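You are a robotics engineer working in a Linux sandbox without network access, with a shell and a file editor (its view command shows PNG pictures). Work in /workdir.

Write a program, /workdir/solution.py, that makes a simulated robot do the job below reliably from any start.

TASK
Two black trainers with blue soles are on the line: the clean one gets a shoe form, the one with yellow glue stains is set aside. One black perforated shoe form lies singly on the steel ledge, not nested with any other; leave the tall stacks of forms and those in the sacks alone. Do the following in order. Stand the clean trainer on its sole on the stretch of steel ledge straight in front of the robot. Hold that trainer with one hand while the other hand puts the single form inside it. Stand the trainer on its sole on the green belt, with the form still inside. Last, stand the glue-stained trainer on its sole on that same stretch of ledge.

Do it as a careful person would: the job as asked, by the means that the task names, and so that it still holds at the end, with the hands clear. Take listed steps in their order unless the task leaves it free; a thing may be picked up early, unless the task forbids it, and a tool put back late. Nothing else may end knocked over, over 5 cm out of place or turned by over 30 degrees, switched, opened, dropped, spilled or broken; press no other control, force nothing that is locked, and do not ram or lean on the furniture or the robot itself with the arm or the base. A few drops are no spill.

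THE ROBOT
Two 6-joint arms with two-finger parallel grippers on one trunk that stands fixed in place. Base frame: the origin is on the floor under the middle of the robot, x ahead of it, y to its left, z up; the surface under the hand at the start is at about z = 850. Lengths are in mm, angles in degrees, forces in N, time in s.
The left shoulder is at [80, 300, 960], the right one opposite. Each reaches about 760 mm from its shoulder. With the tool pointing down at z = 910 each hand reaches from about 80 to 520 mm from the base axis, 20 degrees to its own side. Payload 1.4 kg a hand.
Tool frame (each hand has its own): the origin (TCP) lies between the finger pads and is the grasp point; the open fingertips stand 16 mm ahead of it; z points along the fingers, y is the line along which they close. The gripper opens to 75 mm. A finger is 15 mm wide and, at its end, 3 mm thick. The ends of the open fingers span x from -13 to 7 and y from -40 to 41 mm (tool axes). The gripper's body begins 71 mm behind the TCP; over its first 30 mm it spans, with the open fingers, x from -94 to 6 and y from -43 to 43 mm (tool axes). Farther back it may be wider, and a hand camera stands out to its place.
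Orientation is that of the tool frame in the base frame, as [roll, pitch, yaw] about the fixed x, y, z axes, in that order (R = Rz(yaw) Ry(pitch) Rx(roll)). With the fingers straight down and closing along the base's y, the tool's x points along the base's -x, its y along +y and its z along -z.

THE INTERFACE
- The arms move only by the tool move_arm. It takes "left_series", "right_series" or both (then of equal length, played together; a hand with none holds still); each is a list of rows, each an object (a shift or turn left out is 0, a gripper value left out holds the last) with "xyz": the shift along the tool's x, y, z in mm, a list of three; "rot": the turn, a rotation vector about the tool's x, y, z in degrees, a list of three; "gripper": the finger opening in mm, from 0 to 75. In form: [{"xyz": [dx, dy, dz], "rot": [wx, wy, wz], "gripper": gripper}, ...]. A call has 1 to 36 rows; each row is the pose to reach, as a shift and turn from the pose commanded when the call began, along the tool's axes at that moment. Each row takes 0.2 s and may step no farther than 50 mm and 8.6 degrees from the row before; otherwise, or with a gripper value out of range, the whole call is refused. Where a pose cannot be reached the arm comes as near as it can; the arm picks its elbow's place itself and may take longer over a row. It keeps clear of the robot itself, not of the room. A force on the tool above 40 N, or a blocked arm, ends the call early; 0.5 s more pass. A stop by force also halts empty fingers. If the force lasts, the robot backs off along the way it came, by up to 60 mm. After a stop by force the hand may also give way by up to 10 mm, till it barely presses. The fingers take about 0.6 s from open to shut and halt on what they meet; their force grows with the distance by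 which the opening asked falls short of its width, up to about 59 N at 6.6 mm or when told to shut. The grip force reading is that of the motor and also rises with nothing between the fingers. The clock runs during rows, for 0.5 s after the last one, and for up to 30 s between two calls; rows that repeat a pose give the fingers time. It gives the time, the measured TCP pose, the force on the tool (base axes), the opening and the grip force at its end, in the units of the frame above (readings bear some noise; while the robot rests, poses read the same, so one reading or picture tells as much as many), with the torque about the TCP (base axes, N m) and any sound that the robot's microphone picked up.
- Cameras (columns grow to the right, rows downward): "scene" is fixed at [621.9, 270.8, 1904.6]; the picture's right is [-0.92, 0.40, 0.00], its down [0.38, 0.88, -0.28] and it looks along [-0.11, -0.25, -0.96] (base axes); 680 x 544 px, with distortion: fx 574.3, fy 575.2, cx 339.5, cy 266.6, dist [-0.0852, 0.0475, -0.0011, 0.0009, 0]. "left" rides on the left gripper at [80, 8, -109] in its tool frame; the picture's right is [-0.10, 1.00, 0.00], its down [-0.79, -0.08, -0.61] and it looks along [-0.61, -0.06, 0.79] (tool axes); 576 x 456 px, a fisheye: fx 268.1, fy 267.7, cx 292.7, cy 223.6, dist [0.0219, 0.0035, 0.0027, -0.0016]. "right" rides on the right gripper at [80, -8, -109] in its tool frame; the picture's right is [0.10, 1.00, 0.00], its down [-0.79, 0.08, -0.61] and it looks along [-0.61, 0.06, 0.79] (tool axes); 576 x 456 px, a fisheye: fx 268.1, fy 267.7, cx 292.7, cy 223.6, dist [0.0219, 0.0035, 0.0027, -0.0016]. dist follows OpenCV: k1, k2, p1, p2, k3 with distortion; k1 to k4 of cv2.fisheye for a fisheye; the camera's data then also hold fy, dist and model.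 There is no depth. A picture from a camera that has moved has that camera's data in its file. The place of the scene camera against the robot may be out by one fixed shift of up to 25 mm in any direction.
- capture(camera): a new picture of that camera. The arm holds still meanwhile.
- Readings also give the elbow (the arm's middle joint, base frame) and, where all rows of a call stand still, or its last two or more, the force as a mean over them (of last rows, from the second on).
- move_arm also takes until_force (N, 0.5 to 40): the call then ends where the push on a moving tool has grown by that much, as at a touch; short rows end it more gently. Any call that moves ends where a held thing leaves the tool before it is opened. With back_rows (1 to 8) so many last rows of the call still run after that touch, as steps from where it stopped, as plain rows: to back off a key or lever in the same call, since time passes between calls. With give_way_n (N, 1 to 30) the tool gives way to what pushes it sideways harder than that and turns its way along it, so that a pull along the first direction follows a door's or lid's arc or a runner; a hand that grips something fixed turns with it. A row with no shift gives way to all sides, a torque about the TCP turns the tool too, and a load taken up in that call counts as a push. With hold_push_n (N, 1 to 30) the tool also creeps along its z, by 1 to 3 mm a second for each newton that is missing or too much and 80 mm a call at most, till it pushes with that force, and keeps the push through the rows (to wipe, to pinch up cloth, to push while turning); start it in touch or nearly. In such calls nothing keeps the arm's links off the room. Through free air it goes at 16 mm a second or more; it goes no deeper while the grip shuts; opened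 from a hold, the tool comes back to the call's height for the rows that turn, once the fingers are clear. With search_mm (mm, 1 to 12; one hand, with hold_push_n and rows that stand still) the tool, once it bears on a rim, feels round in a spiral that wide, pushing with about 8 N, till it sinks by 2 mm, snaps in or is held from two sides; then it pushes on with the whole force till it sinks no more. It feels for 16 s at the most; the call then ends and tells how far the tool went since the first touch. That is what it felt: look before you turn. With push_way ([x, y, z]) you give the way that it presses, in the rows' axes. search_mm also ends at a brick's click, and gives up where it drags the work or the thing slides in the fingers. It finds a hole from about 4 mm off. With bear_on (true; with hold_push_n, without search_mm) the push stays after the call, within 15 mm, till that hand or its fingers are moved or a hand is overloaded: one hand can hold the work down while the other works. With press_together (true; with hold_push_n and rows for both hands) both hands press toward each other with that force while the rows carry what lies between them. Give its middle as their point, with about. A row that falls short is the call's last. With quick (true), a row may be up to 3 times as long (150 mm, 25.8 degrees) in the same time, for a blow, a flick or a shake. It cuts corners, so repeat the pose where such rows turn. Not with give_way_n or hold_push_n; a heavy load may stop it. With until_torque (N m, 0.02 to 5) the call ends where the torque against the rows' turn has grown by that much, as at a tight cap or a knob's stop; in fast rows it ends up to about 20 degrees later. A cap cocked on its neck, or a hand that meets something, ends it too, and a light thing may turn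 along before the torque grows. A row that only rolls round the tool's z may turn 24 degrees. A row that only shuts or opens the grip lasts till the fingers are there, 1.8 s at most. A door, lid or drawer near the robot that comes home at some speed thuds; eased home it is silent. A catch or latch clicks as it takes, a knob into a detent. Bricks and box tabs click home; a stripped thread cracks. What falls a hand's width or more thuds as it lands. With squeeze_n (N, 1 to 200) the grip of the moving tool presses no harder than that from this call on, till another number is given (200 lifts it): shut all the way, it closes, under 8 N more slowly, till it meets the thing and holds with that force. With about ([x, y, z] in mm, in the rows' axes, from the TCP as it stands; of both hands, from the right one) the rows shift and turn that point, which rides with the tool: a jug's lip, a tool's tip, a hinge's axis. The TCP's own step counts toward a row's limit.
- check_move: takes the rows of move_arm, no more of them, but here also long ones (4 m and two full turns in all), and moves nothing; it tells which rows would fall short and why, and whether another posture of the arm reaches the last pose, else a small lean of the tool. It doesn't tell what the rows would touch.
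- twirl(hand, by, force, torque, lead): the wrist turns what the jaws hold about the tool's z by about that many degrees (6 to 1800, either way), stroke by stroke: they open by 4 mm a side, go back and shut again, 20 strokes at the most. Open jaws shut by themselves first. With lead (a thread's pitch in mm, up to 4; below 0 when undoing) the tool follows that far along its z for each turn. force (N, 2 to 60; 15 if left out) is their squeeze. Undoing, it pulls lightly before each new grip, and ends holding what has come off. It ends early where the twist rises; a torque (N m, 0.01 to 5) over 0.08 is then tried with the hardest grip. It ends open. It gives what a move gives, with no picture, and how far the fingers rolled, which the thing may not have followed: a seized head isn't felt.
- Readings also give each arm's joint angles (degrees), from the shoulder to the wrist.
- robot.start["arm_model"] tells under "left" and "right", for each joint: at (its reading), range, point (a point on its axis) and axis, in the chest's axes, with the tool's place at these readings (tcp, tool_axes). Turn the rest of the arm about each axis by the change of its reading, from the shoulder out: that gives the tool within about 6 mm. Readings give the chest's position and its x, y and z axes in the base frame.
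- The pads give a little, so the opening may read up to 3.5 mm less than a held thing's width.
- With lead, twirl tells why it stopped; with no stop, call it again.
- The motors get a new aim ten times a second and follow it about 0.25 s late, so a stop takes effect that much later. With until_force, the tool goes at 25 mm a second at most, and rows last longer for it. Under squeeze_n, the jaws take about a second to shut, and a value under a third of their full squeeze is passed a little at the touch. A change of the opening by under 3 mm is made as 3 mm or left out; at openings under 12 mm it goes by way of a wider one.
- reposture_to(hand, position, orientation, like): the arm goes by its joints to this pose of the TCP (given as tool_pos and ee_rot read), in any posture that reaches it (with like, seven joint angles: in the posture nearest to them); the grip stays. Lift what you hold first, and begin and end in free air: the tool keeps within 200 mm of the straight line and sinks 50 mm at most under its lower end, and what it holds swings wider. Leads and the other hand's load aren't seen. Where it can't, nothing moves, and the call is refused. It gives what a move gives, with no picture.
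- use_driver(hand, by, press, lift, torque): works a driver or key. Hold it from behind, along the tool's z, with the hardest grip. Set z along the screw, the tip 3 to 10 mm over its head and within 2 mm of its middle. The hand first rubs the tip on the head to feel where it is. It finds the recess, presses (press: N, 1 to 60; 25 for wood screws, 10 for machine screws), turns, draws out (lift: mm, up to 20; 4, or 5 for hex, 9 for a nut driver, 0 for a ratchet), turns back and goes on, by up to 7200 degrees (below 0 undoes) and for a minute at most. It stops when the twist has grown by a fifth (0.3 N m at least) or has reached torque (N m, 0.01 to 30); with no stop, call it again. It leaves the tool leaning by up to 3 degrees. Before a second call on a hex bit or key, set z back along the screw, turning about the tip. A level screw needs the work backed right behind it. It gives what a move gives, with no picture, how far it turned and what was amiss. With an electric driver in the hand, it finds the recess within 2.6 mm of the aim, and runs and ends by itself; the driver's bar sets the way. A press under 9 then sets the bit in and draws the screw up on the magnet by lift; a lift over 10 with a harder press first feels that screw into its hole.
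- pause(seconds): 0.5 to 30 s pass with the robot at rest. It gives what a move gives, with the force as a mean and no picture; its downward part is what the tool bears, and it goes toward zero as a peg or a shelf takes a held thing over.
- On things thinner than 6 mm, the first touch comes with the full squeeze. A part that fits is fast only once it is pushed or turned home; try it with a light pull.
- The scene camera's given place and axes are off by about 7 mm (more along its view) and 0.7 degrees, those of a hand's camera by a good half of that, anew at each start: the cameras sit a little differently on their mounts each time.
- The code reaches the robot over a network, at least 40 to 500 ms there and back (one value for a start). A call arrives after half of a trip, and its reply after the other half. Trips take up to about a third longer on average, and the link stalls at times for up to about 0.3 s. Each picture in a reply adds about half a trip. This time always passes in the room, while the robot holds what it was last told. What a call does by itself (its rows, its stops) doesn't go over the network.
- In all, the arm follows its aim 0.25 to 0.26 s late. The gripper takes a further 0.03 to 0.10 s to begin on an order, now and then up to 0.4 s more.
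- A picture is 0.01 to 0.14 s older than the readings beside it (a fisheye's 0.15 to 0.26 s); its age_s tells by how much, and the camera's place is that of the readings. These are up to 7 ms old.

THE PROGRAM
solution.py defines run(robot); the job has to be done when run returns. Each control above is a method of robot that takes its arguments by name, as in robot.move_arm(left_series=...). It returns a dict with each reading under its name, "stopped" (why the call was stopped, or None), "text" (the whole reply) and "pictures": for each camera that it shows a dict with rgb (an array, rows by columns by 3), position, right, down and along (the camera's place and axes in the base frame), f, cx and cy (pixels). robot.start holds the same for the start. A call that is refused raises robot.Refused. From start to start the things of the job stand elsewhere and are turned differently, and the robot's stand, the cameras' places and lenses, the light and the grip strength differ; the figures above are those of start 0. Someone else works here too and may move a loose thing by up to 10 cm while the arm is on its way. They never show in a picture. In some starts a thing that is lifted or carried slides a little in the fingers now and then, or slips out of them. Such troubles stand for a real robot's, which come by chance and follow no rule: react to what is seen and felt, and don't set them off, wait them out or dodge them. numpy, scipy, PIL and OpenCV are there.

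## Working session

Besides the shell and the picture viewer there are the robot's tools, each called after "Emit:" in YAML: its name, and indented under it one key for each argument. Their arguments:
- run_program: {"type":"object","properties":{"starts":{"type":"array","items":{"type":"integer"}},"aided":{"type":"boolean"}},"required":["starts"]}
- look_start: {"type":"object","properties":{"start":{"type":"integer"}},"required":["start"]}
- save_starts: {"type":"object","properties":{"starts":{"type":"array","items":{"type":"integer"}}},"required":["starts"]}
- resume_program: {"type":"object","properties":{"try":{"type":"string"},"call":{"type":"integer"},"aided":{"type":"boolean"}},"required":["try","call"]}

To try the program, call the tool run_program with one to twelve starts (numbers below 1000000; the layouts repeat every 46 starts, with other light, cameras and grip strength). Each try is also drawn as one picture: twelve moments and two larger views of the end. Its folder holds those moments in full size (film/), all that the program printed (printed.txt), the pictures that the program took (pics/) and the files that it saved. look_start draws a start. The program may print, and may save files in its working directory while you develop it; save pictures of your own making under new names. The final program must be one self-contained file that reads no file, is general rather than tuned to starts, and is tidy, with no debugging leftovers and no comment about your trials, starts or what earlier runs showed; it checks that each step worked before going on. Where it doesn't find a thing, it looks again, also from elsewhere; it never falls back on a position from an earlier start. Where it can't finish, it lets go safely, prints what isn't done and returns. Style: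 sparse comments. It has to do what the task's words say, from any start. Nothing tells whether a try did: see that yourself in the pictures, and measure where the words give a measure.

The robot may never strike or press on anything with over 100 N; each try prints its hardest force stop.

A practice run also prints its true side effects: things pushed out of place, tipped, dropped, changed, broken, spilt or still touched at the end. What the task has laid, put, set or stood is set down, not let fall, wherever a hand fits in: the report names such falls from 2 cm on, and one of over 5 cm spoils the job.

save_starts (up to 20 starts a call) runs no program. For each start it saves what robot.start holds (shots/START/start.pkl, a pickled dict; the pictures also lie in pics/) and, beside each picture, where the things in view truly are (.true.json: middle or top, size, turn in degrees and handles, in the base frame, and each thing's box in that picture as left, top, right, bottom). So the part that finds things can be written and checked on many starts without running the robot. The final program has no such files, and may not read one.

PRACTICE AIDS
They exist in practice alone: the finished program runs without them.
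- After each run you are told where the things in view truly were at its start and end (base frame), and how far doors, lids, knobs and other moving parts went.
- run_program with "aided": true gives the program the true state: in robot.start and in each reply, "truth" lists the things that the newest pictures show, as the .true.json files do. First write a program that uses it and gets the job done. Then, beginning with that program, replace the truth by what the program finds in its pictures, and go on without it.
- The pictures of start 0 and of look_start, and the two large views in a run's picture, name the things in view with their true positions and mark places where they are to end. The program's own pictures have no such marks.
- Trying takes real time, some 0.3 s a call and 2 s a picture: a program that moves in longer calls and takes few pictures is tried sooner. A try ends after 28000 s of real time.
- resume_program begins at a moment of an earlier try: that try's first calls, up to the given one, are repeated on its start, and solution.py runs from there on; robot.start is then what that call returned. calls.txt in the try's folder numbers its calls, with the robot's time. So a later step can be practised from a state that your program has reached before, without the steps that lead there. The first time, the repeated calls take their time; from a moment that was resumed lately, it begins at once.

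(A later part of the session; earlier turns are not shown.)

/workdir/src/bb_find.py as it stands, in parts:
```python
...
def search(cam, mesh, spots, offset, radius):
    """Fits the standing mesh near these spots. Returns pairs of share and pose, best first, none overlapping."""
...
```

```bash
cd /workdir; cat src/a_kin.py; cat dev/mk.sh; cat dev/hooks.py; cat dev/lg; cat dev/res.py
```

```text
"""Puts the single shoe form into the clean trainer and sets the glue-stained trainer aside.

Lengths are in mm, angles in degrees, poses are 4 x 4 matrices. A trainer's or form's own frame
lies in the middle of its underside, with x toward the toe.
"""
from contextlib import suppress
from copy import copy
from itertools import cycle, product

import cv2
import numpy as np
from scipy.interpolate import CubicSpline
from scipy.spatial.transform import Rotation as Rot

SIDE = {"left": 1, "right": -1}
TABLE = 850.0
X, Y, Z = range(3)


class Setback(Exception):
    """A step did not work out."""


class Blocked(Setback):
    """No move was found for a step."""


# ---------------------------------------------------------------- poses and kinematics

def shift(x=0.0, y=0.0, z=0.0):
    T = np.zeros(np.broadcast(x, y, z).shape + (4, 4)) + np.eye(4)
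    T[..., 0, 3], T[..., 1, 3], T[..., 2, 3] = x, y, z
    return T


def spin(axis, angle):
    a, i, j = np.radians(angle), (axis + 1) % 3, (axis + 2) % 3
    T = np.zeros(np.shape(a) + (4, 4)) + np.eye(4)
    T[..., i, i] = T[..., j, j] = np.cos(a)
    T[..., j, i], T[..., i, j] = np.sin(a), -np.sin(a)
    return T


def pose(R, p):
    T = shift(*p)
    T[:3, :3] = R
    return T


def inv(T):
    return np.linalg.inv(T)


def place(T, points):
    return np.asarray(points) @ np.swapaxes(T[..., :3, :3], -1, -2) + T[..., None, :3, 3]


def stand(x, y, heading, z=TABLE):
    return shift(x, y, z) @ spin(Z, heading)


def tool(x, y, z, azimuth, pitch, roll=0.0):
    """Fingers toward the azimuth, pitched below level; at roll 0 they close level, camera below."""
    return shift(x, y, z) @ spin(Z, azimuth) @ spin(Y, 90 + pitch) @ spin(Z, roll)


def nudge(v):
    return pose(Rot.from_rotvec(np.radians(v[:3])).as_matrix(), v[3:])


def about(point, T):
    return shift(*point) @ T @ shift(*-point)


def heading(T):
    return np.degrees(np.arctan2(T[..., 1, 0], T[..., 0, 0]))


def wrap(angle):
    return (angle + 180) % 360 - 180


def turned(A, B):
    return np.degrees(Rot.from_matrix(B[..., :3, :3] @ np.swapaxes(A[..., :3, :3], -1, -2)).as_rotvec())


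def apart(A, B):
    return np.linalg.norm(A[..., :3, 3] - B[..., :3, 3], axis=-1), np.linalg.norm(turned(A, B), axis=-1)


def blend(A, B, shares):
    v = np.radians(turned(A, B))
    return np.array([pose(Rot.from_rotvec(v * s).as_matrix() @ A[:3, :3], (1 - s) * A[:3, 3] + s * B[:3, 3])
                     for s in shares])


def straight(A, B, step=25.0):
    distance, angle = apart(A, B)
    n = int(max(distance / step, angle / min(6, step / 3))) + 1
    return blend(A, B, np.arange(1, n + 1) / n)


UPPER_ARM, FOREARM, ELBOW_BEND, WRIST = 264.0, 252.2, 13.76, 73.8
FLANGE = shift(43.3, 0, 166.7)
LOW = np.array([-148.0, -88, 2, -88, -88, -118])
HIGH = np.array([173.0, 118, 175, 88, 88, 118])


def arm_base(hand):
    return np.array([60.0, 300 * SIDE[hand], 960])


def forward(hand, q):
    """The poses of the tool, the wrist, the forearm and the upper arm."""
    q = np.moveaxis(q, -1, 0)
    upper = shift(*arm_base(hand)) @ spin(Z, q[0]) @ shift(20) @ spin(Y, q[1])
    fore = upper @ shift(z=UPPER_ARM) @ spin(Y, q[2])
    wrist = fore @ spin(Y, -ELBOW_BEND) @ shift(z=FOREARM) @ spin(Y, q[3] + ELBOW_BEND)
    return wrist @ shift(z=WRIST) @ spin(X, -q[4]) @ spin(Z, q[5]) @ FLANGE, wrist, fore, upper


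def inverse(hand, T):
    """Joint angles, and how far (mm or degrees) they are from the arm's limits; negative beyond them."""
    palm = T @ inv(FLANGE)
    x, y, z = np.moveaxis(palm[..., :3, 3] - arm_base(hand), -1, 0)
    swing = np.degrees(np.arctan2(y, x))
    R = spin(Z, -swing) @ palm
    yaw = np.degrees(np.arcsin(np.clip(R[..., 1, 2], -1, 1)))
    pitch = np.arctan2(R[..., 0, 2], R[..., 2, 2]) % (2 * np.pi)
    roll = heading(spin(X, yaw) @ spin(Y, -np.degrees(pitch)) @ R)
    r, h = np.hypot(x, y) - 20 - WRIST * np.sin(pitch), z - WRIST * np.cos(pitch)
    bend = np.arccos(np.clip((r * r + h * h - UPPER_ARM**2 - FOREARM**2) / (2 * UPPER_ARM * FOREARM), -1, 0.978))
    lean = np.degrees(np.arctan2(r, h) - np.arctan2(FOREARM * np.sin(bend), UPPER_ARM + FOREARM * np.cos(bend)))
    elbow = np.degrees(bend) + ELBOW_BEND
    q = np.stack([swing, lean, elbow, np.degrees(pitch) - lean - elbow, yaw, roll], -1)
    return q, np.minimum(UPPER_ARM + FOREARM - 2 - np.hypot(r, h), np.minimum(q - LOW, HIGH - q).min(-1))


def attainable(hand, T):
    return forward(hand, np.clip(inverse(hand, T)[0], LOW + 0.5, HIGH - 0.5))[0]


# ---------------------------------------------------------------- collisions and routes

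FINGER_BALLS = np.array([(-1, 2, 9, 8), (-7, 4, -12, 14), (-14, 8, -36, 19), (-8, 12, -58, 18),
                         (-50, 8, -58, 22)], float)
HAND_BALLS = np.array([(-18, 22, -88, 26), (-18, -22, -88, 26), (-68, 22, -88, 28), (-68, -22, -88, 28),
                       (-43, 0, -128, 34), (80, 0, -113, 22), (45, 0, -128, 16), (10, 0, -135, 16)], float)
LINK_BALLS = [np.array([(0, 0, 37, 38), (0, 0, 74, 37), (-45, 0, 74, 35)], float),
              np.array([(0, 0, 0, 47), (-50, 0, 35, 50), (-60, 0, 85, 37), (-60, 0, 125, 33), (-60, 0, 165, 33),
                        (-60, 0, 205, 36), (-60, 0, 245, 41)], float),
              np.array([(0, 0, 140, 32), (0, 0, 205, 38)], float)]
LINKS = sum(map(len, LINK_BALLS))


def balls(hand, q, gap, load=np.zeros((0, 4))):
    """Centres and radii of balls that cover the arm, those of the fingers and their load first."""
    finger = FINGER_BALLS + [0, gap / 2, 0, 0]
    groups = [np.r_[finger, finger * [1, -1, 1, 1], load, HAND_BALLS], *LINK_BALLS]
    centres = [place(T, group[:, :3]) for T, group in zip(forward(hand, q), groups)]
    return np.concatenate(centres, -2), np.concatenate(groups)[:, 3]


def between(one, other):
    (a, a_radii), (b, b_radii) = one, other
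    squares = (a * a).sum(-1)[..., None] + (b * b).sum(-1)[..., None, :] - 2 * a @ np.swapaxes(b, -1, -2)
    return (np.sqrt(np.maximum(squares, 0)) - a_radii[:, None] - b_radii).min((-1, -2))


def distance_to(blocks, T, points):
    """Distance to a thing at T. Each of its upright blocks is (back, front, radius, top) along its x."""
    x, y, z = np.moveaxis(place(inv(T), points), -1, 0)
    nearest = np.inf
    for back, front, radius, top in blocks:
        side, over = np.sqrt((x - np.clip(x, back, front))**2 + y * y) - radius, z - top
        outside = np.sqrt(np.maximum(side, 0)**2 + np.maximum(over, 0)**2)
        nearest = np.minimum(nearest, outside + np.minimum(np.maximum(side, over), 0))
    return nearest


def route(start, goal, room, low, high, scale, margin):
    """Corners of a path from start to goal on which room(states) keeps the margin, or None."""
    ends = np.array([start, goal])
    at_ends = room(ends)

    def free(a, b):
        states = np.linspace(a, b, int(np.abs((b - a) * scale).max() / 14) + 2)
        away = np.linalg.norm((states[:, None] - ends) * scale, axis=-1)
        return (room(states) >= np.minimum(margin, (at_ends - 2 + 0.08 * away).min(1))).all()

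    if free(start, goal):
        return [start, goal]
    rng = np.random.default_rng(0)
    trees = [([start], [None]), ([goal], [None])]

    def grow(tree, target, longest):
        nodes, parents = tree
        distance = np.linalg.norm((np.array(nodes) - target) * scale, axis=1)
        k = int(np.argmin(distance))
        new = nodes[k] + (target - nodes[k]) * min(1, longest / max(distance[k], 1e-6))
        if not free(nodes[k], new):
            return False
        nodes.append(new)
        parents.append(k)
        return True

    def branch(tree):
        k, nodes = len(tree[0]) - 1, []
        while k is not None:
            nodes.append(tree[0][k])
            k = tree[1][k]
        return nodes

    for i in range(1500):
        near = start + (goal - start) * rng.random() + rng.normal(size=len(start)) * (40 + i / 3) / scale
        one, other = trees[i % 2], trees[1 - i % 2]
        if grow(one, np.clip(near, low, high), 90) and grow(other, one[0][-1], np.inf):
            path = branch(trees[0])[::-1] + branch(trees[1])[1:]
            break
    else:
        return None
    for _ in range(60):
        if len(path) > 2:
            i, j = np.sort(rng.choice(len(path) - 1, 2, replace=False))
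            a, b = (path[k] + (path[k + 1] - path[k]) * rng.random() for k in (i, j))
            if j > i + 1 and free(path[i], path[j + 1]):
                path[i + 1:j + 1] = []
            elif free(a, b):
                path[i + 1:j + 1] = [a, b]
    corners = [0]
    while corners[-1] < len(path) - 1:
        k = corners[-1]
        corners.append(next((j for j in range(len(path) - 1, k + 1, -1) if free(path[k], path[j])), k + 1))
    return [path[k] for k in corners]


def rows_along(corners, to_pose, step=30.0):
    """Tool poses along a path in short steps, slower at its corners."""
    path = []
    for a, b in zip(corners, corners[1:]):
        fine = to_pose(np.linspace(a, b, 21))
        distance, angle = apart(fine[:-1], fine[1:])
        n = int(20 * max(distance.max() / step, angle.max() / (step / 4.6))) + 1
        shares = np.r_[0.4, np.arange(n) + 1, n + 0.6, n + 1] / (n + 1)
        path += list(to_pose(a + np.outer(shares, b - a)))
    return path
#!/bin/sh
cd /workdir; cat src/*.py $* > solution.py; python -c "import solution"


# ======== dev hooks (not in the final file)
import pickle, signal, time, traceback, functools
np.set_printoptions(precision=1, suppress=True, linewidth=200)
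TIMES, SNAPS = {}, {}
LOG, OUT, STATE = [], [], {"said": {}, "true": {}, "calls": 0}


def say(*a):
    OUT.append("%4.0f %3d " % (STATE.get("t", 0), STATE["calls"]) + " ".join(map(str, a)))


def fmt(T):
    return "%.0f,%.0f,%.0f" % (*T[:2, 3], heading(T))


def desc(g):
    z = g.T[:3, 2]
    return f"{g.kind}{np.degrees(np.arctan2(z[1], z[0])):.0f}/{np.degrees(np.arcsin(-z[2])):.0f}"


def note(truth):
    out, true, said = [], STATE["true"], STATE["said"]
    for x in truth:
        if x["name"] == "steel ledge":
            STATE["ledge"] = x["top"][:2]
    yl = STATE.get("ledge", [0, 0])[1]
    for x in truth:
        n = x["name"]
        if n in ("trainer", "glue-stained trainer") or n == "shoe form" and -350 < x["centre"][1] - yl < 310:
            k = {"t": "clean", "g": "stained", "s": "form"}[n[0]]
            true[k] = stand(*x["centre"][:2], x["yaw"] + 90, x["foot_top_z"][0])
            c = x["centre"]
            if k == "form" and "clean" in true and apart(true[k], true["clean"])[0] < 170:
                c = ["in", *np.round(place(inv(true["clean"]), [c])[0])]
            line = f"{k} {' '.join(map(str, c))} h{wrap(x['yaw'] + 90)} t{x['tilt']} z{x['foot_top_z'][0]}"
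            if said.get(k) != line:
                out.append(line)
            said[k] = line
    for x in truth:
        n = x["name"]
        if "tongue" in n or "dial" in n:
            k = min((k for k in true if k != "form"), key=lambda k: np.linalg.norm(true[k][:2, 3] - x["centre"][:2]), default="?")
            if said.get((n, k)) is not None and abs(said[n, k] - x["now"]) > 1.5 or (n, k) not in said:
                out.append(f"{k[0]}.{n[-4:]} {x['now']}")
                said[n, k] = x["now"]
    if out:
        say("    TRUE", " | ".join(out).replace(".0", ""))


class Proxy:
    def __init__(self, robot):
        self.robot, self.start, self.Refused = robot, robot.start, robot.Refused

    def __getattr__(self, name):
        def call(**kw):
            STATE["calls"] += 1
            t0 = time.time()
            try:
                r = getattr(self.robot, name)(**kw)
                TIMES[name] = TIMES.get(name, 0) + time.time() - t0
            except self.Refused as e:
                say("REFUSED", name, str(e)[:200])
                raise
            STATE["t"] = r.get("time_s", STATE.get("t", 0))
            if r.get("stopped"):
                say("STOPPED", r["stopped"][:70], [r[h + "_joint angles"] for h in SIDE if h in r["stopped"]], [r[h + "_tool_pos"] for h in SIDE if h in r["stopped"]], str(kw)[-150:] if "blocked" in r["stopped"] else "")
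            if "out of reach" in r.get("text", ""):
                say("REACH", r["text"][:260].replace("\n", " "))
            if STATE["t"] > 1500:
                raise Enough
            if name == "capture":
                LOG.append([STATE.get("tag", ""), kw["camera"], dict(r)])
                note(r.get("truth") or [])
            elif "sound" in r and r["sound"]:
                say("SOUND", r["sound"])
            return r
        return call


def hook(cls, name, before=None, after=None):
    inner = getattr(cls, name)

    def outer(self, *a, **kw):
        if before:
            before(self, *a, **kw)
        result = None
        try:
            result = inner(self, *a, **kw)
            return result
        except Setback as e:
            if not getattr(e, "said", 0):
                e.said = 1
                say("SETBACK", e)
            raise
        finally:
            if after:
                after(self, result, *a, **kw)
    setattr(cls, name, outer)


LAST = {}


def remember(name):
    inner = globals()[name]

    def outer(*a, **kw):
        LAST[name] = a, inner(*a, **kw)
        return LAST[name][1]
    globals()[name] = outer


for name_ in "locate", "refine", "find_tongue":
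    remember(name_)
hook(Arm, "eased", after=lambda self, r, name, g: apart(r[1], g.T)[1] > 1 and say("  eased", turned(g.T, r[1])[2].round()))


def errors(self, *a):
    if self.world:
        say("  world", " | ".join(f"{k} {fmt(T)}" for k, T in self.world.things.items()))


def surveyed(self, *a):
    if self.world:
        w = self.world
        say("survey ledge", w.ledge, w.right, w.left, STATE.get("ledge"), [round(a.mount_share, 2) for a in self.arms.values()])
        errors(self)
        STATE["stacks"] = (w.to_stacks < 0)


def looked(self, result, arm, name=None, *a, **kw):
    if "locate" not in LAST:
        return
    ((cam, _, model), *_), (x, share) = LAST.pop("locate")
    T = model(x)
    name = name if isinstance(name, str) else "form"
    LOG[-1][0] = f"{name} {share:.2f}"
    LOG[-1][2]["fit"] = (name, T, cam.blind)
    G = inv(arm.mount @ T)
    say(f"  look#{len(LOG) - 1} {name} {share:.2f}", x, "tcp", G[:3, 3], "lead", np.round(arm.aim[:3, 3] - arm.at()[:3, 3]))


def state(arm):
    r, h = arm.cell.reading, arm.hand
    return f"{h[0]} lead {np.round(arm.aim[:3, 3] - arm.at()[:3, 3])} F {np.round(r[h + '_contact_force'])} gap {arm.gap()}"


def dev(self, tag, arm, cams=("scene",)):
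    STATE["tag"] = tag
    say("  " + tag, state(arm))
    for cam in cams if "truth" in self.robot.start else ():
        self.robot.capture(camera=cam)
    STATE["tag"] = ""


hook(Cell, "overview", before=lambda self: say("OVERVIEW"))
Cell.dev = lambda self, tag, arm: dev(self, tag, arm, (arm.hand,))
hook(Cell, "survey", after=surveyed)
hook(Cell, "review", after=errors)
hook(Cell, "look", after=looked)
hook(Cell, "in_hand", after=lambda self, r, arm, cam: say("  inhand %.2f" % LAST["refine"][1][1][0], LAST["refine"][1][0], arm.held[:3, 3]))
hook(Cell, "tongue", after=lambda self, r, arm: say(f"  tongue#{len(LOG) - 1}", np.round(LAST.get("find_tongue", [0, 0])[1] or -90), state(arm)))
hook(Cell, "slip_under", after=lambda self, r, *a: say("UNDER", r))
hook(Cell, "move", before=lambda self, name, hand, g, goal: say("MOVE", name, hand, desc(g), fmt(goal)))
hook(Cell, "put_in", before=lambda self, hand, f, h: say("FILL", hand, desc(f), desc(h)))
hook(Cell, "take", after=lambda self, r, arm, *a: say("  taken", state(arm)))
hook(Cell, "let_go", before=lambda self, arm: dev(self, "letgo", arm, ()))
hook(Arm, "follow", after=lambda self, r, *a: dev(self.cell, "followed", self))
hook(Arm, "goto")
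hook(World, "next_move")


def plain(x):
    if isinstance(x, Grasp):
        return "grasp", next(i for i, g in enumerate(ALL_GRASPS) if g is x)
    if isinstance(x, Arm):
        return "arm", x.hand
    if isinstance(x, (tuple, list)):
        return "seq", [plain(v) for v in x]
    return "raw", x


def rich(cell, x):
    kind, v = x
    return ALL_GRASPS[v] if kind == "grasp" else cell.arms[v] if kind == "arm" else tuple(rich(cell, u) for u in v) if kind == "seq" else v


ALL_GRASPS = [g for group in (GRASPS["clean"], GRASPS["form"], HOLDS, FILLS) for g in group]


def snapshot(method):
    def take(cell, *args):
        if not cell.world:
            return
        keep = lambda o, *drop: {k: plain(v) for k, v in vars(o).items() if k not in drop}
        SNAPS[STATE["calls"]] = pickle.dumps(dict(
            method=method, args=plain(args), state=STATE, world={k: v for k, v in vars(cell.world).items() if k != "tried"},
            cell=keep(cell, "robot", "reading", "arms", "world", "seen", "swings"),
            reading={k: v for k, v in cell.reading.items() if k not in ("pictures", "truth")},
            arms={h: keep(a, "cell") for h, a in cell.arms.items()}))
        say("SNAP", method)
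    return take


def restore(robot, blob):
    s = pickle.loads(blob)
    start, robot.start = robot.start, s["reading"]
    cell = Cell(robot)
    robot.start = {**start, **({"truth": []} if AIDED else {})}
    STATE.update(s["state"])
    cell.world = World.__new__(World)
    vars(cell.world).update(s["world"], tried={k: [] for k in MESH})
    vars(cell).update({k: rich(cell, v) for k, v in s["cell"].items()})
    for h, a in cell.arms.items():
        vars(a).update({k: rich(cell, v) for k, v in s["arms"][h].items()})
    return cell, s["method"], rich(cell, s["args"])


for m in "insert", "put_in", "move":
    hook(Cell, m, before=snapshot(m))
STOP_AFTER, AIDED = None, True


class Enough(BaseException):
    pass


def stop_after(name):
    def stop(*a, **kw):
        raise Enough
    hook(Cell, name, after=stop)


real_run = run


def run(robot):
    def late(*a):
        raise TimeoutError("watchdog")
    signal.signal(signal.SIGALRM, late); signal.alarm(4500)
    t = time.time()
    try:
        note(robot.start.get("truth") or [])
        real_run(Proxy(robot))
    except Enough:
        pass
    except BaseException:
        say(traceback.format_exc())
        print(traceback.format_exc()[-600:])
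    print("real s", round(time.time() - t), "calls", STATE["calls"], {k: round(v) for k, v in TIMES.items()})
    pickle.dump(SNAPS, open("snaps.pkl", "wb"))
    open("log.txt", "w").write("\n".join(OUT) + "\n")
    pickle.dump(LOG, open("log.pkl", "wb"))
    pickle.dump(STATE, open("state.pkl", "wb"))
#!/bin/sh
# dev/lg RUN [from-pattern]
sed -n "/${2:-.}/,\$p" /workdir/runs/$1/log.txt | cut -c1-230 | sed 's/\. / /g; s/\.\]/]/g; s/  */ /g; s/\[ /[/g'
"""python dev/res.py RUN CALL [extra.py]: builds solution.py that resumes at that snapshot"""
import sys,pickle,base64,zlib,subprocess
run,call=sys.argv[1],int(sys.argv[2])
blob=base64.b64encode(zlib.compress(pickle.load(open(f'/workdir/runs/{run}/snaps.pkl','rb'))[call])).decode()
open('/workdir/dev/_res.py','w').write(f'''
import base64, zlib
def real_run(robot):
    cell, method, args = restore(robot, zlib.decompress(base64.b64decode("{blob}")))
    try:
        getattr(cell, method)(*args)
    except Setback as e:
        print("Setback", e)
        cell.recover()
    cell.work()
''')
subprocess.run(['/workdir/dev/mk.sh','dev/hooks.py','dev/_res.py',*sys.argv[3:]])
```

```bash
cd /workdir; ls dev; cat dev/t_mc.py; ls runs | tr '\n' ' '; grep -n "" runs/036_start232/printed.txt | head; tail -3 runs/036_start232/calls.txt
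```

```text
cam.py
crops.py
env.py
fingfit.py
form_p.npy
hooks.py
kin.py
lg
mk.sh
mont.py
old
p_176.py
p_178.py
plans
reach.py
rect.py
refit.py
res.py
s_ins.py
sfm.py
shape0.py
shape_F.npy
shape_T.npy
shapefit.py
shapes.py
showlog.py
snap.py
st_form.py
stk.py
sub.py
summ.py
surveys.pkl
t15.py
t_106.py
t_aside.py
t_cache.py
t_cross.py
t_dbg.py
t_far.py
t_find.py
t_first.py
t_fit.py
t_form.py
t_ins.py
t_kin.py
t_label.py
t_lift.py
t_map.py
t_mc.py
t_mc2.py
t_near.py
t_pick.py
t_plan.py
t_route.py
t_st.py
t_stack.py
t_stk.py
t_stk2.py
t_surv.py
vis.py
x1.py
x2.py
x3.py
x4.py
x5.py
x6.py
x7.py
x8.py
x9.py
xl.py
xlib.py
xvis.py
exec(open("/workdir/dev/t_plan.py").read().split("\nif __name__")[0])
def run_one(s,seed,w=None):
    rng=np.random.default_rng(s*100+seed);w=w or world(s,rng.normal()*4);line=f'{s}.{seed}';n=0;shoved=rng.random()<0.6;moves=0
    def do(name,m):
        nonlocal line
        hand,g,goal=m;line+=f' {name[0].upper()}{hand[0]}:{desc(g)}>{fmt(goal)}'
        k=4 if g.carries else 8
        w.things[name]=shift(*rng.normal(size=2)*k)@goal@spin(Z,rng.normal()*k*0.6);w.update(w.things);w.tried[name]=[];w.nearer=0
    fails=0
    for i in range(16):
        try:
            if 'form' in w.things:
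                name,m=w.staging(1.5+0.7*max(moves-2,0))
                if name!='clean' and shoved:
                    shoved=False
                    for _ in range(50):
                        a=rng.random()*6.28;F=shift(*(rng.uniform(50,100)*np.array([np.cos(a),np.sin(a)])))@w.things['form']
                        if w.on_ledge('form',F)>0 and w.berth('form',F)>8: w.things['form']=F;line+=' SHOVE '+fmt(F);break
                    continue
                if name: do(name,m);moves+=1
                else: line+=f' FILL{m[0][0]}';del w.things['form']
            elif w.on_belt('clean',w.things['clean'])<3: do('clean',w.to_belt())
            elif w.on_ledge('stained',w.things['stained'])<0: do('stained',w.to_ledge())
            else: return 'ok',i,line
            fails=0
        except Blocked as e:
            line+=' BLOCKED';fails+=1;w.nearer=min(w.nearer+10,30)
            if fails>4: return 'FAIL',i,line+' '+str(e)
    return 'LOOP',i,line
if __name__=='__main__':
 for seed in eval(sys.argv[2]):
  for s in eval(sys.argv[1]):
    if s in STARTS: print(*run_one(s,seed),flush=True)
004_start38 005_start19 006_start19 007_start19 008_start19 009_start19 010_start19 011_start19 012_start19 013_start19 013_start9 014_start19 014_start9 015_start1 015_start23 016_start1 016_start15 016_start16 016_start2 016_start23 017_start11 017_start14 017_start25 017_start28 017_start37 017_start45 017_start53 017_start62 018_start1 018_start17 018_start42 019_start42 020_start17 020_start20 020_start23 020_start30 021_start0 021_start14 021_start17 021_start2 021_start25 021_start7 022_start0 022_start11 022_start13 022_start17 022_start2 022_start25 022_start28 022_start33 022_start37 022_start39 022_start43 022_start7 023_start0 023_start13 023_start22 023_start25 023_start26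 023_start28 023_start33 023_start37 023_start39 023_start4 023_start43 023_start9 024_start28 024_start33 024_start37 024_start49 024_start54 024_start60 024_start65 024_start69 024_start75 024_start78 024_start82 024_start9 025_start15 026_start106 026_start107 026_start15 026_start61 026_start79 026_start95 027_start139 027_start143 027_start144 027_start148 027_start150 027_start154 027_start156 027_start162 027_start165 027_start169 027_start172 027_start173 028_start176 028_start178 028_start179 028_start182 028_start183 028_start186 028_start195 028_start198 028_start199 028_start201 028_start212 028_start216 029_start178 030_start178 031_start178 032_start176 033_start176 034_start176 035_start176 036_start176 036_start178 036_start184 036_start191 036_start197 036_start206 036_start210 036_start217 036_start222 036_start225 036_start232 036_start247 316 444.7 s move_arm
317 450.8 s move_arm
318 450.9 s capture
```

```bash
cd /workdir; cat > dev/t_dial.py <<'E'
import re,glob,numpy as np
wrap=lambda a:(a+180)%360-180
for f in sorted(glob.glob('/workdir/runs/02[2-6]*/log.txt')):
    L=open(f).read().split('\n');world={};dial={'c':0,'s':0};cur=None
    for l in L:
        for k,v in re.findall(r'([cs])\.dial (-?[\d.]+)',l): dial[k]=float(v)
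        m=re.search(r'MOVE (\w+) (\w+) (\w+?)(-?\d+)/(\d+) (-?\d+),(-?\d+),(-?\d+)',l)
        if m: cur=(m.groups(),dict(world),dict(dial),[]) if m[3]=='dial' else None
        if cur and 'SETBACK' in l: cur[3].append(l.split('SETBACK')[1][:30])
        if cur and 'look#' in l:
            x=[float(v) for v in re.search(r'\[(.*?)\]',l)[1].split()]
            cur[3].append(x[6])
        if '  world' in l:
            world={k:tuple(map(float,(x,y,h))) for k,x,y,h in re.findall(r'(\w+) (-?\d+),(-?\d+),(-?\d+)',l)}
            if cur:
                g,w0,d0,n=cur;k=g[0]
                turn=wrap(float(g[7])-w0[k][2]);sw=wrap(world[k][2]-w0[k][2])
                print(f.split('/')[-2],k[0],g[1][0],g[3],g[4],'from',w0[k],'to',world[k],'hand',turn,'est',wrap(sw-turn),'true',round(dial[k[0]]-d0[k[0]],1),'now',dial[k[0]],[v for v in n if isinstance(v,str)] or round(sum(n),1))
                cur=None
E
python dev/t_dial.py | sed 's/\.0//g'
```

```text
022_start11 c l -120 11 from (819, 147, 139) to (566, 170, -156) hand 26 est 39 true 38 now 38 -0
022_start11 c r 180 25 from (566, 170, -156) to (449, 48, -143) hand 6 est 7 true 8.3 now 46.3 -0.1
022_start13 c l -110 25 from (699, 137, 124) to (439, 195, 135) hand 11 est 0 true 44.6 now 44.6 [' did not find: form']
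022_start17 s r -100 16 from (762, -154, 102) to (475, 20, 144) hand 18 est 24 true 24.5 now 24.5 0.1
022_start2 c l 110 11 from (821, 119, -119) to (530, -37, -119) hand -1 est 1 true 0 now 0 0.3
022_start2 s r -140 25 from (723, -186, 131) to (449, -8, 135) hand -11 est 15 true 21.2 now 21.2 -0.1
022_start37 c l 180 25 from (806, 248, -180) to (561, 151, -178) hand 0 est 2 true 0 now 0 -0.2
022_start39 c r -140 25 from (550, 18, 124) to (550, 18, 124) hand 71 est -71 true 0 now 0 [' the clean is not where it was']
022_start39 c l -150 25 from (550, 18, 124) to (513, 47, 122) hand -4 est 2 true 3 now 3 0
022_start7 s r -110 16 from (782, -249, 102) to (573, -199, 135) hand 33 est 0 true 23.7 now 23.7 -0.8
023_start0 c l 170 16 from (804, 187, -159) to (514, 17, -147) hand -6 est 18 true 9.5 now 9.5 -0.5
023_start0 s r 100 11 from (815, -118, -100) to (557, 13, -94) hand 10 est -4 true 6.9 now 6.9 -0.8
023_start13 c l -170 25 from (698, 137, 124) to (525, 32, -148) hand 71 est 17 true 20.6 now 20.6 1
023_start13 s r 180 25 from (728, -204, 157) to (450, 9, -131) hand 83 est -11 true 0 now 0 0.8
023_start22 c l -160 11 from (837, 253, 161) to (754, 181, -129) hand 34 est 36 true 32.9 now 32.9 -0.2
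023_start22 c l 150 16 from (754, 181, -129) to (497, -17, -155) hand -21 est -5 true 6.6 now 39.5 -1
023_start22 s r 110 16 from (788, -99, -107) to (471, 15, -106) hand 2 est -1 true 0 now 0 0.6
023_start25 c r 80 11 from (729, 46, -60) to (631, -52, -81) hand 0 est -21 true 4.8 now 4.8 -0.9
023_start25 c r 110 25 from (631, -52, -81) to (634, -54, -87) hand 21 est -27 true 0 now 4.8 [' the right hand has no hold on']
023_start25 c l 80 16 from (634, -54, -87) to (463, -64, -90) hand -3 est 0 true -4.5 now 0.3 0.3
023_start26 c r 160 16 from (729, 77, -120) to (494, 14, -128) hand 0 est -8 true 0 now 0 2.3
023_start26 s r 90 16 from (771, -247, -93) to (484, -39, -95) hand 3 est -5 true 0 now 0 0.5
023_start33 c l -80 11 from (770, 83, 63) to (761, 86, 70) hand -3 est 10 true 7.6 now 7.6 1
023_start37 c l 180 25 from (806, 248, 180) to (552, 121, -162) hand 15 est 3 true 0 now 0 -0.3
023_start39 s r 180 16 from (807, -165, 172) to (445, -25, -116) hand 68 est 4 true 4.5 now 4.5 -2.1
023_start4 c l -90 11 from (791, 169, 74) to (764, 135, 119) hand 46 est -1 true 3.3 now 3.3 0.1
023_start4 c l -150 25 from (764, 135, 119) to (494, 13, 178) hand 61 est -2 true 1.5 now 4.8 0.1
023_start9 c r -150 11 from (792, -39, 161) to (792, -39, 161) hand 34 est -34 true 0 now 0 [' the clean is not where it was']
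023_start9 c r -140 16 from (792, -39, 161) to (525, -88, -130) hand 34 est 35 true 62.6 now 62.6 -0.7
024_start33 c l -80 11 from (765, 84, 66) to (742, 64, 77) hand -6 est 17 true 10.6 now 10.6 0.5
024_start33 c l -80 11 from (746, 72, 79) to (758, 88, 64) hand -19 est 4 true 5 now 19.5 0.4
024_start33 s r 100 16 from (741, -244, -114) to (476, 10, -108) hand 9 est -3 true 0 now 0 -0.9
024_start37 c l 180 25 from (798, 248, -180) to (549, 129, -160) hand 15 est 5 true 4.5 now 4.5 -0.4
024_start49 c l -140 16 from (758, 24, 127) to (456, 59, -174) hand 38 est 21 true 20.7 now 20.7 0.1
024_start49 s r -170 16 from (786, -260, 147) to (574, -167, 154) hand 3 est 4 true 4.5 now 4.5 -0.4
024_start54 s r -130 16 from (710, -229, 94) to (568, -166, 163) hand 56 est 13 true 14.5 now 14.5 0.2
024_start60 c l 150 11 from (833, 291, -133) to (544, 417, -165) hand -32 est 0 true 0 now 0 1.1
024_start60 c l -120 25 from (370, 272, 94) to (681, 308, 82) hand -4 est -8 true -2.7 now -0 -0
024_start65 c l 140 16 from (693, 132, -115) to (459, -16, -162) hand -50 est 3 true 0 now 0 -0.3
024_start69 s r 130 25 from (649, -136, -121) to (470, -5, -110) hand 16 est -5 true 4.5 now 4.5 0.5
024_start75 c l -120 11 from (778, 197, 114) to (763, 122, 154) hand 36 est 4 true 4.4 now 4.4 -1.3
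024_start75 c l 180 25 from (763, 122, 154) to (496, -1, -154) hand 41 est 11 true 8.2 now 12.6 -1.1
024_start75 s r 90 16 from (741, -150, -109) to (461, -0, -93) hand 19 est -3 true 0 now 0 -0.9
024_start78 s r -160 11 from (791, -94, 151) to (513, 42, 175) hand 14 est 10 true 14.5 now 14.5 -0.7
024_start82 c l 180 25 from (722, 130, 151) to (473, -64, -163) hand 44 est 2 true 0 now 0 -0.8
024_start82 s r 170 25 from (696, -162, -153) to (442, 1, -106) hand 48 est -1 true 0 now 0 -0.9
024_start9 c r -150 16 from (784, -38, 161) to (462, 51, -167) hand 19 est 13 true 25.9 now 25.9 -0.9
024_start9 s r 180 16 from (806, -299, 159) to (580, -200, 164) hand 6 est -1 true 0 now 0 -0.1
026_start106 c l 130 16 from (828, 298, -133) to (554, 103, -143) hand -17 est 7 true 4.4 now 4.4 -0.2
026_start106 c l -120 25 from (363, 282, 91) to (676, 306, 90) hand -1 est 0 true 7.1 now 14.5 -0.3
026_start107 c l 80 11 from (823, 240, -88) to (826, 239, -84) hand -47 est 51 true 0 now 0 [' the left hand has no hold on ']
026_start107 c l -130 25 from (367, 209, 90) to (689, 207, 81) hand 0 est -9 true -2.1 now 4.5 0.5
026_start107 s r 140 11 from (805, -96, -157) to (449, 75, -110) hand 52 est -5 true 0 now 0 1
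026_start15 c l 80 11 from (821, 239, -88) to (822, 237, -82) hand -47 est 53 true 0 now 0 [' the left hand has no hold on ']
026_start15 s r 140 11 from (803, -95, -157) to (443, 75, -107) hand 52 est -2 true 0 now 0 0.6
026_start61 c l 80 11 from (822, 238, -88) to (825, 236, -83) hand -47 est 52 true 0 now 0 [' the left hand has no hold on ']
026_start61 s r 140 11 from (803, -97, -158) to (447, 71, -107) hand 53 est -2 true 0 now 0 0.6
026_start79 s r 100 25 from (741, -244, -114) to (472, -8, -109) hand 9 est -4 true 0 now 0 0.4
026_start95 c l -140 16 from (757, 27, 127) to (457, 74, -164) hand 38 est 31 true 57.7 now 57.7 0.3
026_start95 s r -170 16 from (785, -256, 147) to (559, -160, 157) hand 3 est 7 true 9.5 now 9.5 0.6
```

```bash
cd /workdir; for r in 022_start7 023_start9 024_start9 026_start95 023_start22; do echo "== $r"; awk '/MOVE .* dial/{p=1} p{print} /  world/{p=0}' runs/$r/log.txt | grep -v SNAP | cut -c1-200 | sed 's/\. / /g; s/\.\]/]/g; s/  */ /g; s/\[ /[/g' | head -34; done
```

```text
== 022_start7
1280 784 MOVE stained right dial-110/16 580,-185,135 4.3
1291 788 TRUE s.dial 0 | s.ngue -21.4
1291 788 look#142 stained 0.41 [2.1 -3 2.8 -3.5 6.8 5.6 -2.5] tcp [61.4 71.7 110.9] lead [1 3 -2]
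1294 791 look#143 stained 0.31 [2 -4 1.4 0.2 -3.8 -6.2 1.2] tcp [62.9 11.8 107.9] lead [-0 2 -3]
1299 796 look#144 stained 0.41 [1.3 -2.9 2.1 -1.4 -5.3 -8.9 0.8] tcp [60.8 -5 101.2] lead [-8 -7 -26]
1304 801 TRUE s.dial 23.7 | s.ngue -25.5
1304 801 look#145 stained 0.28 [1.8 -2.1 2.6 -1.7 -1.3 2.5 -0.3] tcp [49.5 5.3 95.7] lead [-8 -13 -24]
1307 803 taken r lead [-8 -7 -22] F [7 2 3] gap 22.1
1314 806 followed r lead [-4 5 4] F [5 2 -2] gap 21.8
1314 807 TRUE stained 573 -202 905 h134 t1 z849 | s.ngue -19.3
1318 811 letgo r lead [-1 5 -3] F [-1 -1 3] gap 21.8
1326 817 TRUE stained 567 -200 905 h134 t1 z847
1326 817 world clean 782,64,17 | stained 573,-199,135
== 023_start9
 100 52 MOVE clean right dial-150/11 537,-135,-165 4.5
 112 56 TRUE c.dial 0 | c.ngue -19.7
 112 56 SETBACK the clean is not where it was
 112 56 look#10 clean 0.39 [0 1.5 -1 -7.3 -6.7 8.3 -0 ] tcp [97.9 42.2 109.4] lead [2 3 -4]
 112 56 taken r lead [2 3 -4] F [-5 -3 0] gap 42.0
 118 58 world clean 792,-39,161 | stained 814,-299,159 | form 467,78,104
 118 58 MOVE clean right dial-140/16 537,-105,-165 5.0
 130 62 look#12 clean 0.78 [-2.3 2.7 1.2 -5.4 -9.8 3.3 -1.1] tcp [85.2 46.2 109.4] lead [1 4 -2]
 135 67 look#13 clean 0.71 [-3.3 2.4 0.9 -8.1 -2.4 -1 0.2] tcp [63.9 11.6 93.8] lead [-1 1 -4]
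 139 72 look#14 clean 0.70 [-2.2 2.6 1.4 -8.1 3.3 -1.5 -0.3] tcp [69.1 14 101.5] lead [1 1 16]
 144 77 TRUE c.ngue -12.4
 144 77 look#15 clean 0.65 [-3.5 2.6 1 -8.8 -2.5 -2.2 0.4] tcp [49.9 -0.7 86.6] lead [-1 -3 -15]
 148 81 TRUE clean 786 -40 903 h160 t0 z848 | c.ngue -14.1
 148 81 look#16 clean 0.71 [-3.6 2.3 0.7 -9.1 -1.1 3 0.1] tcp [50.1 6.7 85.3] lead [-6 -0 -13]
 151 83 taken r lead [-4 -2 -12] F [1 1 1] gap 25.8
 158 86 followed r lead [-1 1 9] F [1 3 -4] gap 23.8
 158 87 TRUE clean 525 -86 905 h-130 t0 z850 | c.dial 62.6 | c.ngue -16.2
 162 91 letgo r lead [5 3 14] F [-1 0 -1] gap 23.8
 171 97 TRUE clean 517 -87 905 h-131 t0 z850
 171 97 world clean 525,-88,-130 | stained 814,-299,159 | form 467,78,104
== 024_start9
 78 50 MOVE clean right dial-150/16 461,45,180 4.8
 90 54 TRUE c.dial 0 | c.ngue -19.7
 90 54 look#9 clean 0.66 [-2.8 2.8 1.2 -5.2 -1.6 1.4 -0.9] tcp [100.9 36.9 111.3] lead [1 3 -4]
 94 58 look#10 clean 0.56 [-2.3 2.6 1.7 -7 0.7 -1.4 -0.3] tcp [67.2 8.7 102.3] lead [-0 -3 -10]
 99 63 TRUE clean 786 -40 903 h160 t0 z848
 99 63 look#11 clean 0.63 [-3.5 2.6 1.4 -8.6 -2.1 -1.3 0.3] tcp [51.6 0.6 85 ] lead [0 -4 -14]
 102 65 taken r lead [-0 -3 -14] F [-6 -2 0] gap 25.2
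 110 69 followed r lead [-6 4 3] F [6 4 -3] gap 23.5
 110 70 TRUE clean 471 46 905 h-168 t0 z850 | c.dial 25.9
 114 74 letgo r lead [-5 4 -6] F [0 -2 3] gap 23.5
 123 80 TRUE clean 464 50 905 h-168 t0 z850
 123 80 world clean 462,51,-167 | stained 806,-299,159 | form 486,-135,114
 373 245 MOVE stained right dial180/16 581,-195,165 3.7
 385 249 TRUE s.ngue -21.4
 385 249 look#49 stained 0.65 [-2.1 4.1 0.8 -4.4 -3.9 -1.5 -0.3] tcp [109.9 0.8 110.4] lead [2 2 -2]
 389 253 look#50 stained 0.48 [-1.6 5 0.5 -5.4 2.7 -0.3 0.2] tcp [72 1.6 102.3] lead [2 -2 -3]
 392 256 look#51 stained 0.28 [-1.7 5.3 0.8 -8.6 -4.6 -1.6 -0 ] tcp [51.5 -4.3 82.7] lead [2 -3 -4]
 395 258 taken r lead [1 -1 -6] F [-3 -0 1] gap 23.8
 402 261 followed r lead [-1 3 7] F [5 1 -2] gap 23.8
 402 262 TRUE stained 584 -202 906 h164 t1 z849
 406 266 letgo r lead [1 4 2] F [0 -1 1] gap 23.8
 413 271 TRUE stained 581 -201 905 h164 t1 z847
 413 271 world clean 780,9,-1 | stained 580,-200,164
== 026_start95
 88 56 MOVE clean left dial-140/16 463,45,165
 102 60 TRUE c.dial 0 | c.ngue -19.7
 102 60 look#11 clean 0.71 [3.1 1.6 -0.3 -1.5 -0.4 -1.2 0.3] tcp [99.1 42.5 116 ] lead [2 1 -5]
 105 63 look#12 clean 0.66 [3 1.9 -0.5 -3.4 -2.7 0.2 0.2] tcp [65.1 13 102.3] lead [3 1 -6]
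 110 68 look#13 clean 0.65 [3.2 1.2 -0.3 -4.6 1.3 -0.4 -0.2] tcp [53.2 4.5 85.4] lead [-3 3 -13]
 112 70 taken l lead [-3 2 -13] F [2 -1 2] gap 25.9
 122 74 followed l lead [1 -1 9] F [1 5 -3] gap 24.0
 122 75 TRUE clean 461 75 905 h-164 t0 z850 | c.dial 57.7
 125 79 letgo l lead [2 -1 1] F [-2 2 2] gap 24.0
 135 85 TRUE clean 459 73 905 h-164 t0 z850
 135 85 world clean 457,74,-164 | stained 785,-256,147 | form 486,-224,88
 400 267 MOVE stained right dial-170/16 563,-165,150
 410 271 TRUE s.dial 0 | s.ngue -21.4
 410 271 look#54 stained 0.62 [2.8 -1.9 -0.7 10.4 1.7 -1.8 0.6] tcp [114.3 11.4 125.7] lead [2 2 -3]
 414 275 look#55 stained 0.55 [2.3 -0.8 0 10.3 3.1 -3.1 -0.5] tcp [72 3.5 104.1] lead [2 -2 -7]
 417 278 look#56 stained 0.50 [5.2 -2 -0.8 7.9 3.9 -4 0.7] tcp [59.9 -2.1 83.5] lead [2 -3 -9]
 420 281 look#57 stained 0.49 [6 -2 -0.6 6.8 -0.8 1.3 -0.2] tcp [52.9 2.1 82.4] lead [2 -2 -8]
 423 283 taken r lead [0 -4 -10] F [-9 -2 0] gap 23.7
 429 286 followed r lead [-3 2 3] F [5 -0 -1] gap 23.7
 429 287 TRUE stained 565 -162 906 h158 t1 z850 | s.dial 9.5
 432 291 letgo r lead [-2 2 -10] F [-1 -1 4] gap 23.7
 440 297 TRUE stained 561 -161 905 h157 t1 z847
 440 297 world clean 784,40,-1 | stained 559,-160,157
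== 023_start22
 139 87 MOVE clean left dial-160/11 763,165,-165 8.7
 153 91 TRUE c.dial 0 | c.ngue -19.7
 153 91 look#16 clean 0.51 [-0.5 2.9 0.5 -6.7 -5.4 -0 -0.3] tcp [107.6 23.7 109.2] lead [3 3 -3]
 158 96 look#17 clean 0.40 [1.5 2.2 1 -8 -3.3 3 -0.4] tcp [67.4 8.6 96 ] lead [-1 1 -7]
 161 100 look#18 clean 0.40 [-1.2 2.7 -0.1 -9.6 -1.6 -2.2 0.5] tcp [54.2 -1.8 83.1] lead [0 1 -9]
 164 102 taken l lead [-0 2 -9] F [-7 0 1] gap 24.4
 168 104 followed l lead [0 -5 7] F [-16 8 -1] gap 23.5
 168 105 TRUE clean 750 193 904 h-134 t0 z848 | c.dial 32.9
 172 110 letgo l lead [1 1 -0] F [-3 1 1] gap 23.5
 183 116 TRUE clean 747 181 903 h-130 t0 z848
 183 116 world clean 754,181,-129 | stained 788,-99,-107 | form 514,198,-90
 183 116 MOVE clean left dial150/16 483,-15,-150 4.7
 196 120 TRUE c.dial 35.9
 196 120 look#21 clean 0.62 [1 1.8 1 -6.3 -10.1 1.2 -1.2] tcp [96.1 -23.6 109.2] lead [1 -2 -3]
 200 125 look#22 clean 0.53 [0.6 1.7 0.6 -6.7 -1.7 -0.5 0.2] tcp [64.1 -10.1 102.6] lead [0 1 -11]
 202 128 look#23 clean 0.61 [0.7 1.6 0.6 -7.8 2.3 2.5 -0 ] tcp [55.6 -4.1 84.2] lead [1 1 -12]
 205 130 taken l lead [1 1 -12] F [-5 1 1] gap 25.6
 213 134 followed l lead [-6 -4 2] F [4 -1 -2] gap 24.8
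 213 135 TRUE clean 499 -12 906 h-154 t1 z849 | c.dial 39.5
 216 139 letgo l lead [-4 -5 -9] F [0 1 4] gap 24.8
 225 145 TRUE clean 491 -17 905 h-155 t0 z850
 225 145 world clean 497,-17,-155 | stained 788,-99,-107 | form 514,198,-90
 458 315 MOVE stained right dial110/16 463,15,-105 3.2
 471 319 TRUE s.dial 0 | s.ngue -21.4
 471 319 look#61 stained 0.42 [2.5 -3.9 -2.3 6.3 10 0.3 1.9] tcp [71.1 -74.1 121 ] lead [3 -1 -2]
 475 324 look#62 stained 0.46 [2.9 -2.1 -0.7 8.2 -7.2 -2.9 -1.3] tcp [52.1 -11.7 100.4] lead [0 1 8]
 479 329 look#63 stained 0.57 [3.4 -1.2 -0.7 7.9 -2.8 -0.7 -0.1] tcp [53.4 -16.4 102.6] lead [-1 0 16]
 484 334 TRUE s.ngue -32.3
 484 334 look#64 stained 0.68 [2.7 -1.8 -0.8 9.1 2.3 -4.3 0.2] tcp [45.1 -6.8 86.9] lead [-2 -4 -13]
 488 339 TRUE s.ngue -44.9
 488 339 look#65 stained 0.70 [2.7 -2.1 -0.6 9.2 0.5 -1.6 -0.1] tcp [45.3 -5.8 85.5] lead [-4 -16 -13]
 491 341 taken r lead [-5 -10 -13] F [6 2 -0] gap 23.9
 499 345 followed r lead [-10 4 -7] F [7 2 -1] gap 23.5
 499 346 TRUE stained 467 11 911 h-105 t9 z848 | s.ngue -13.8
```

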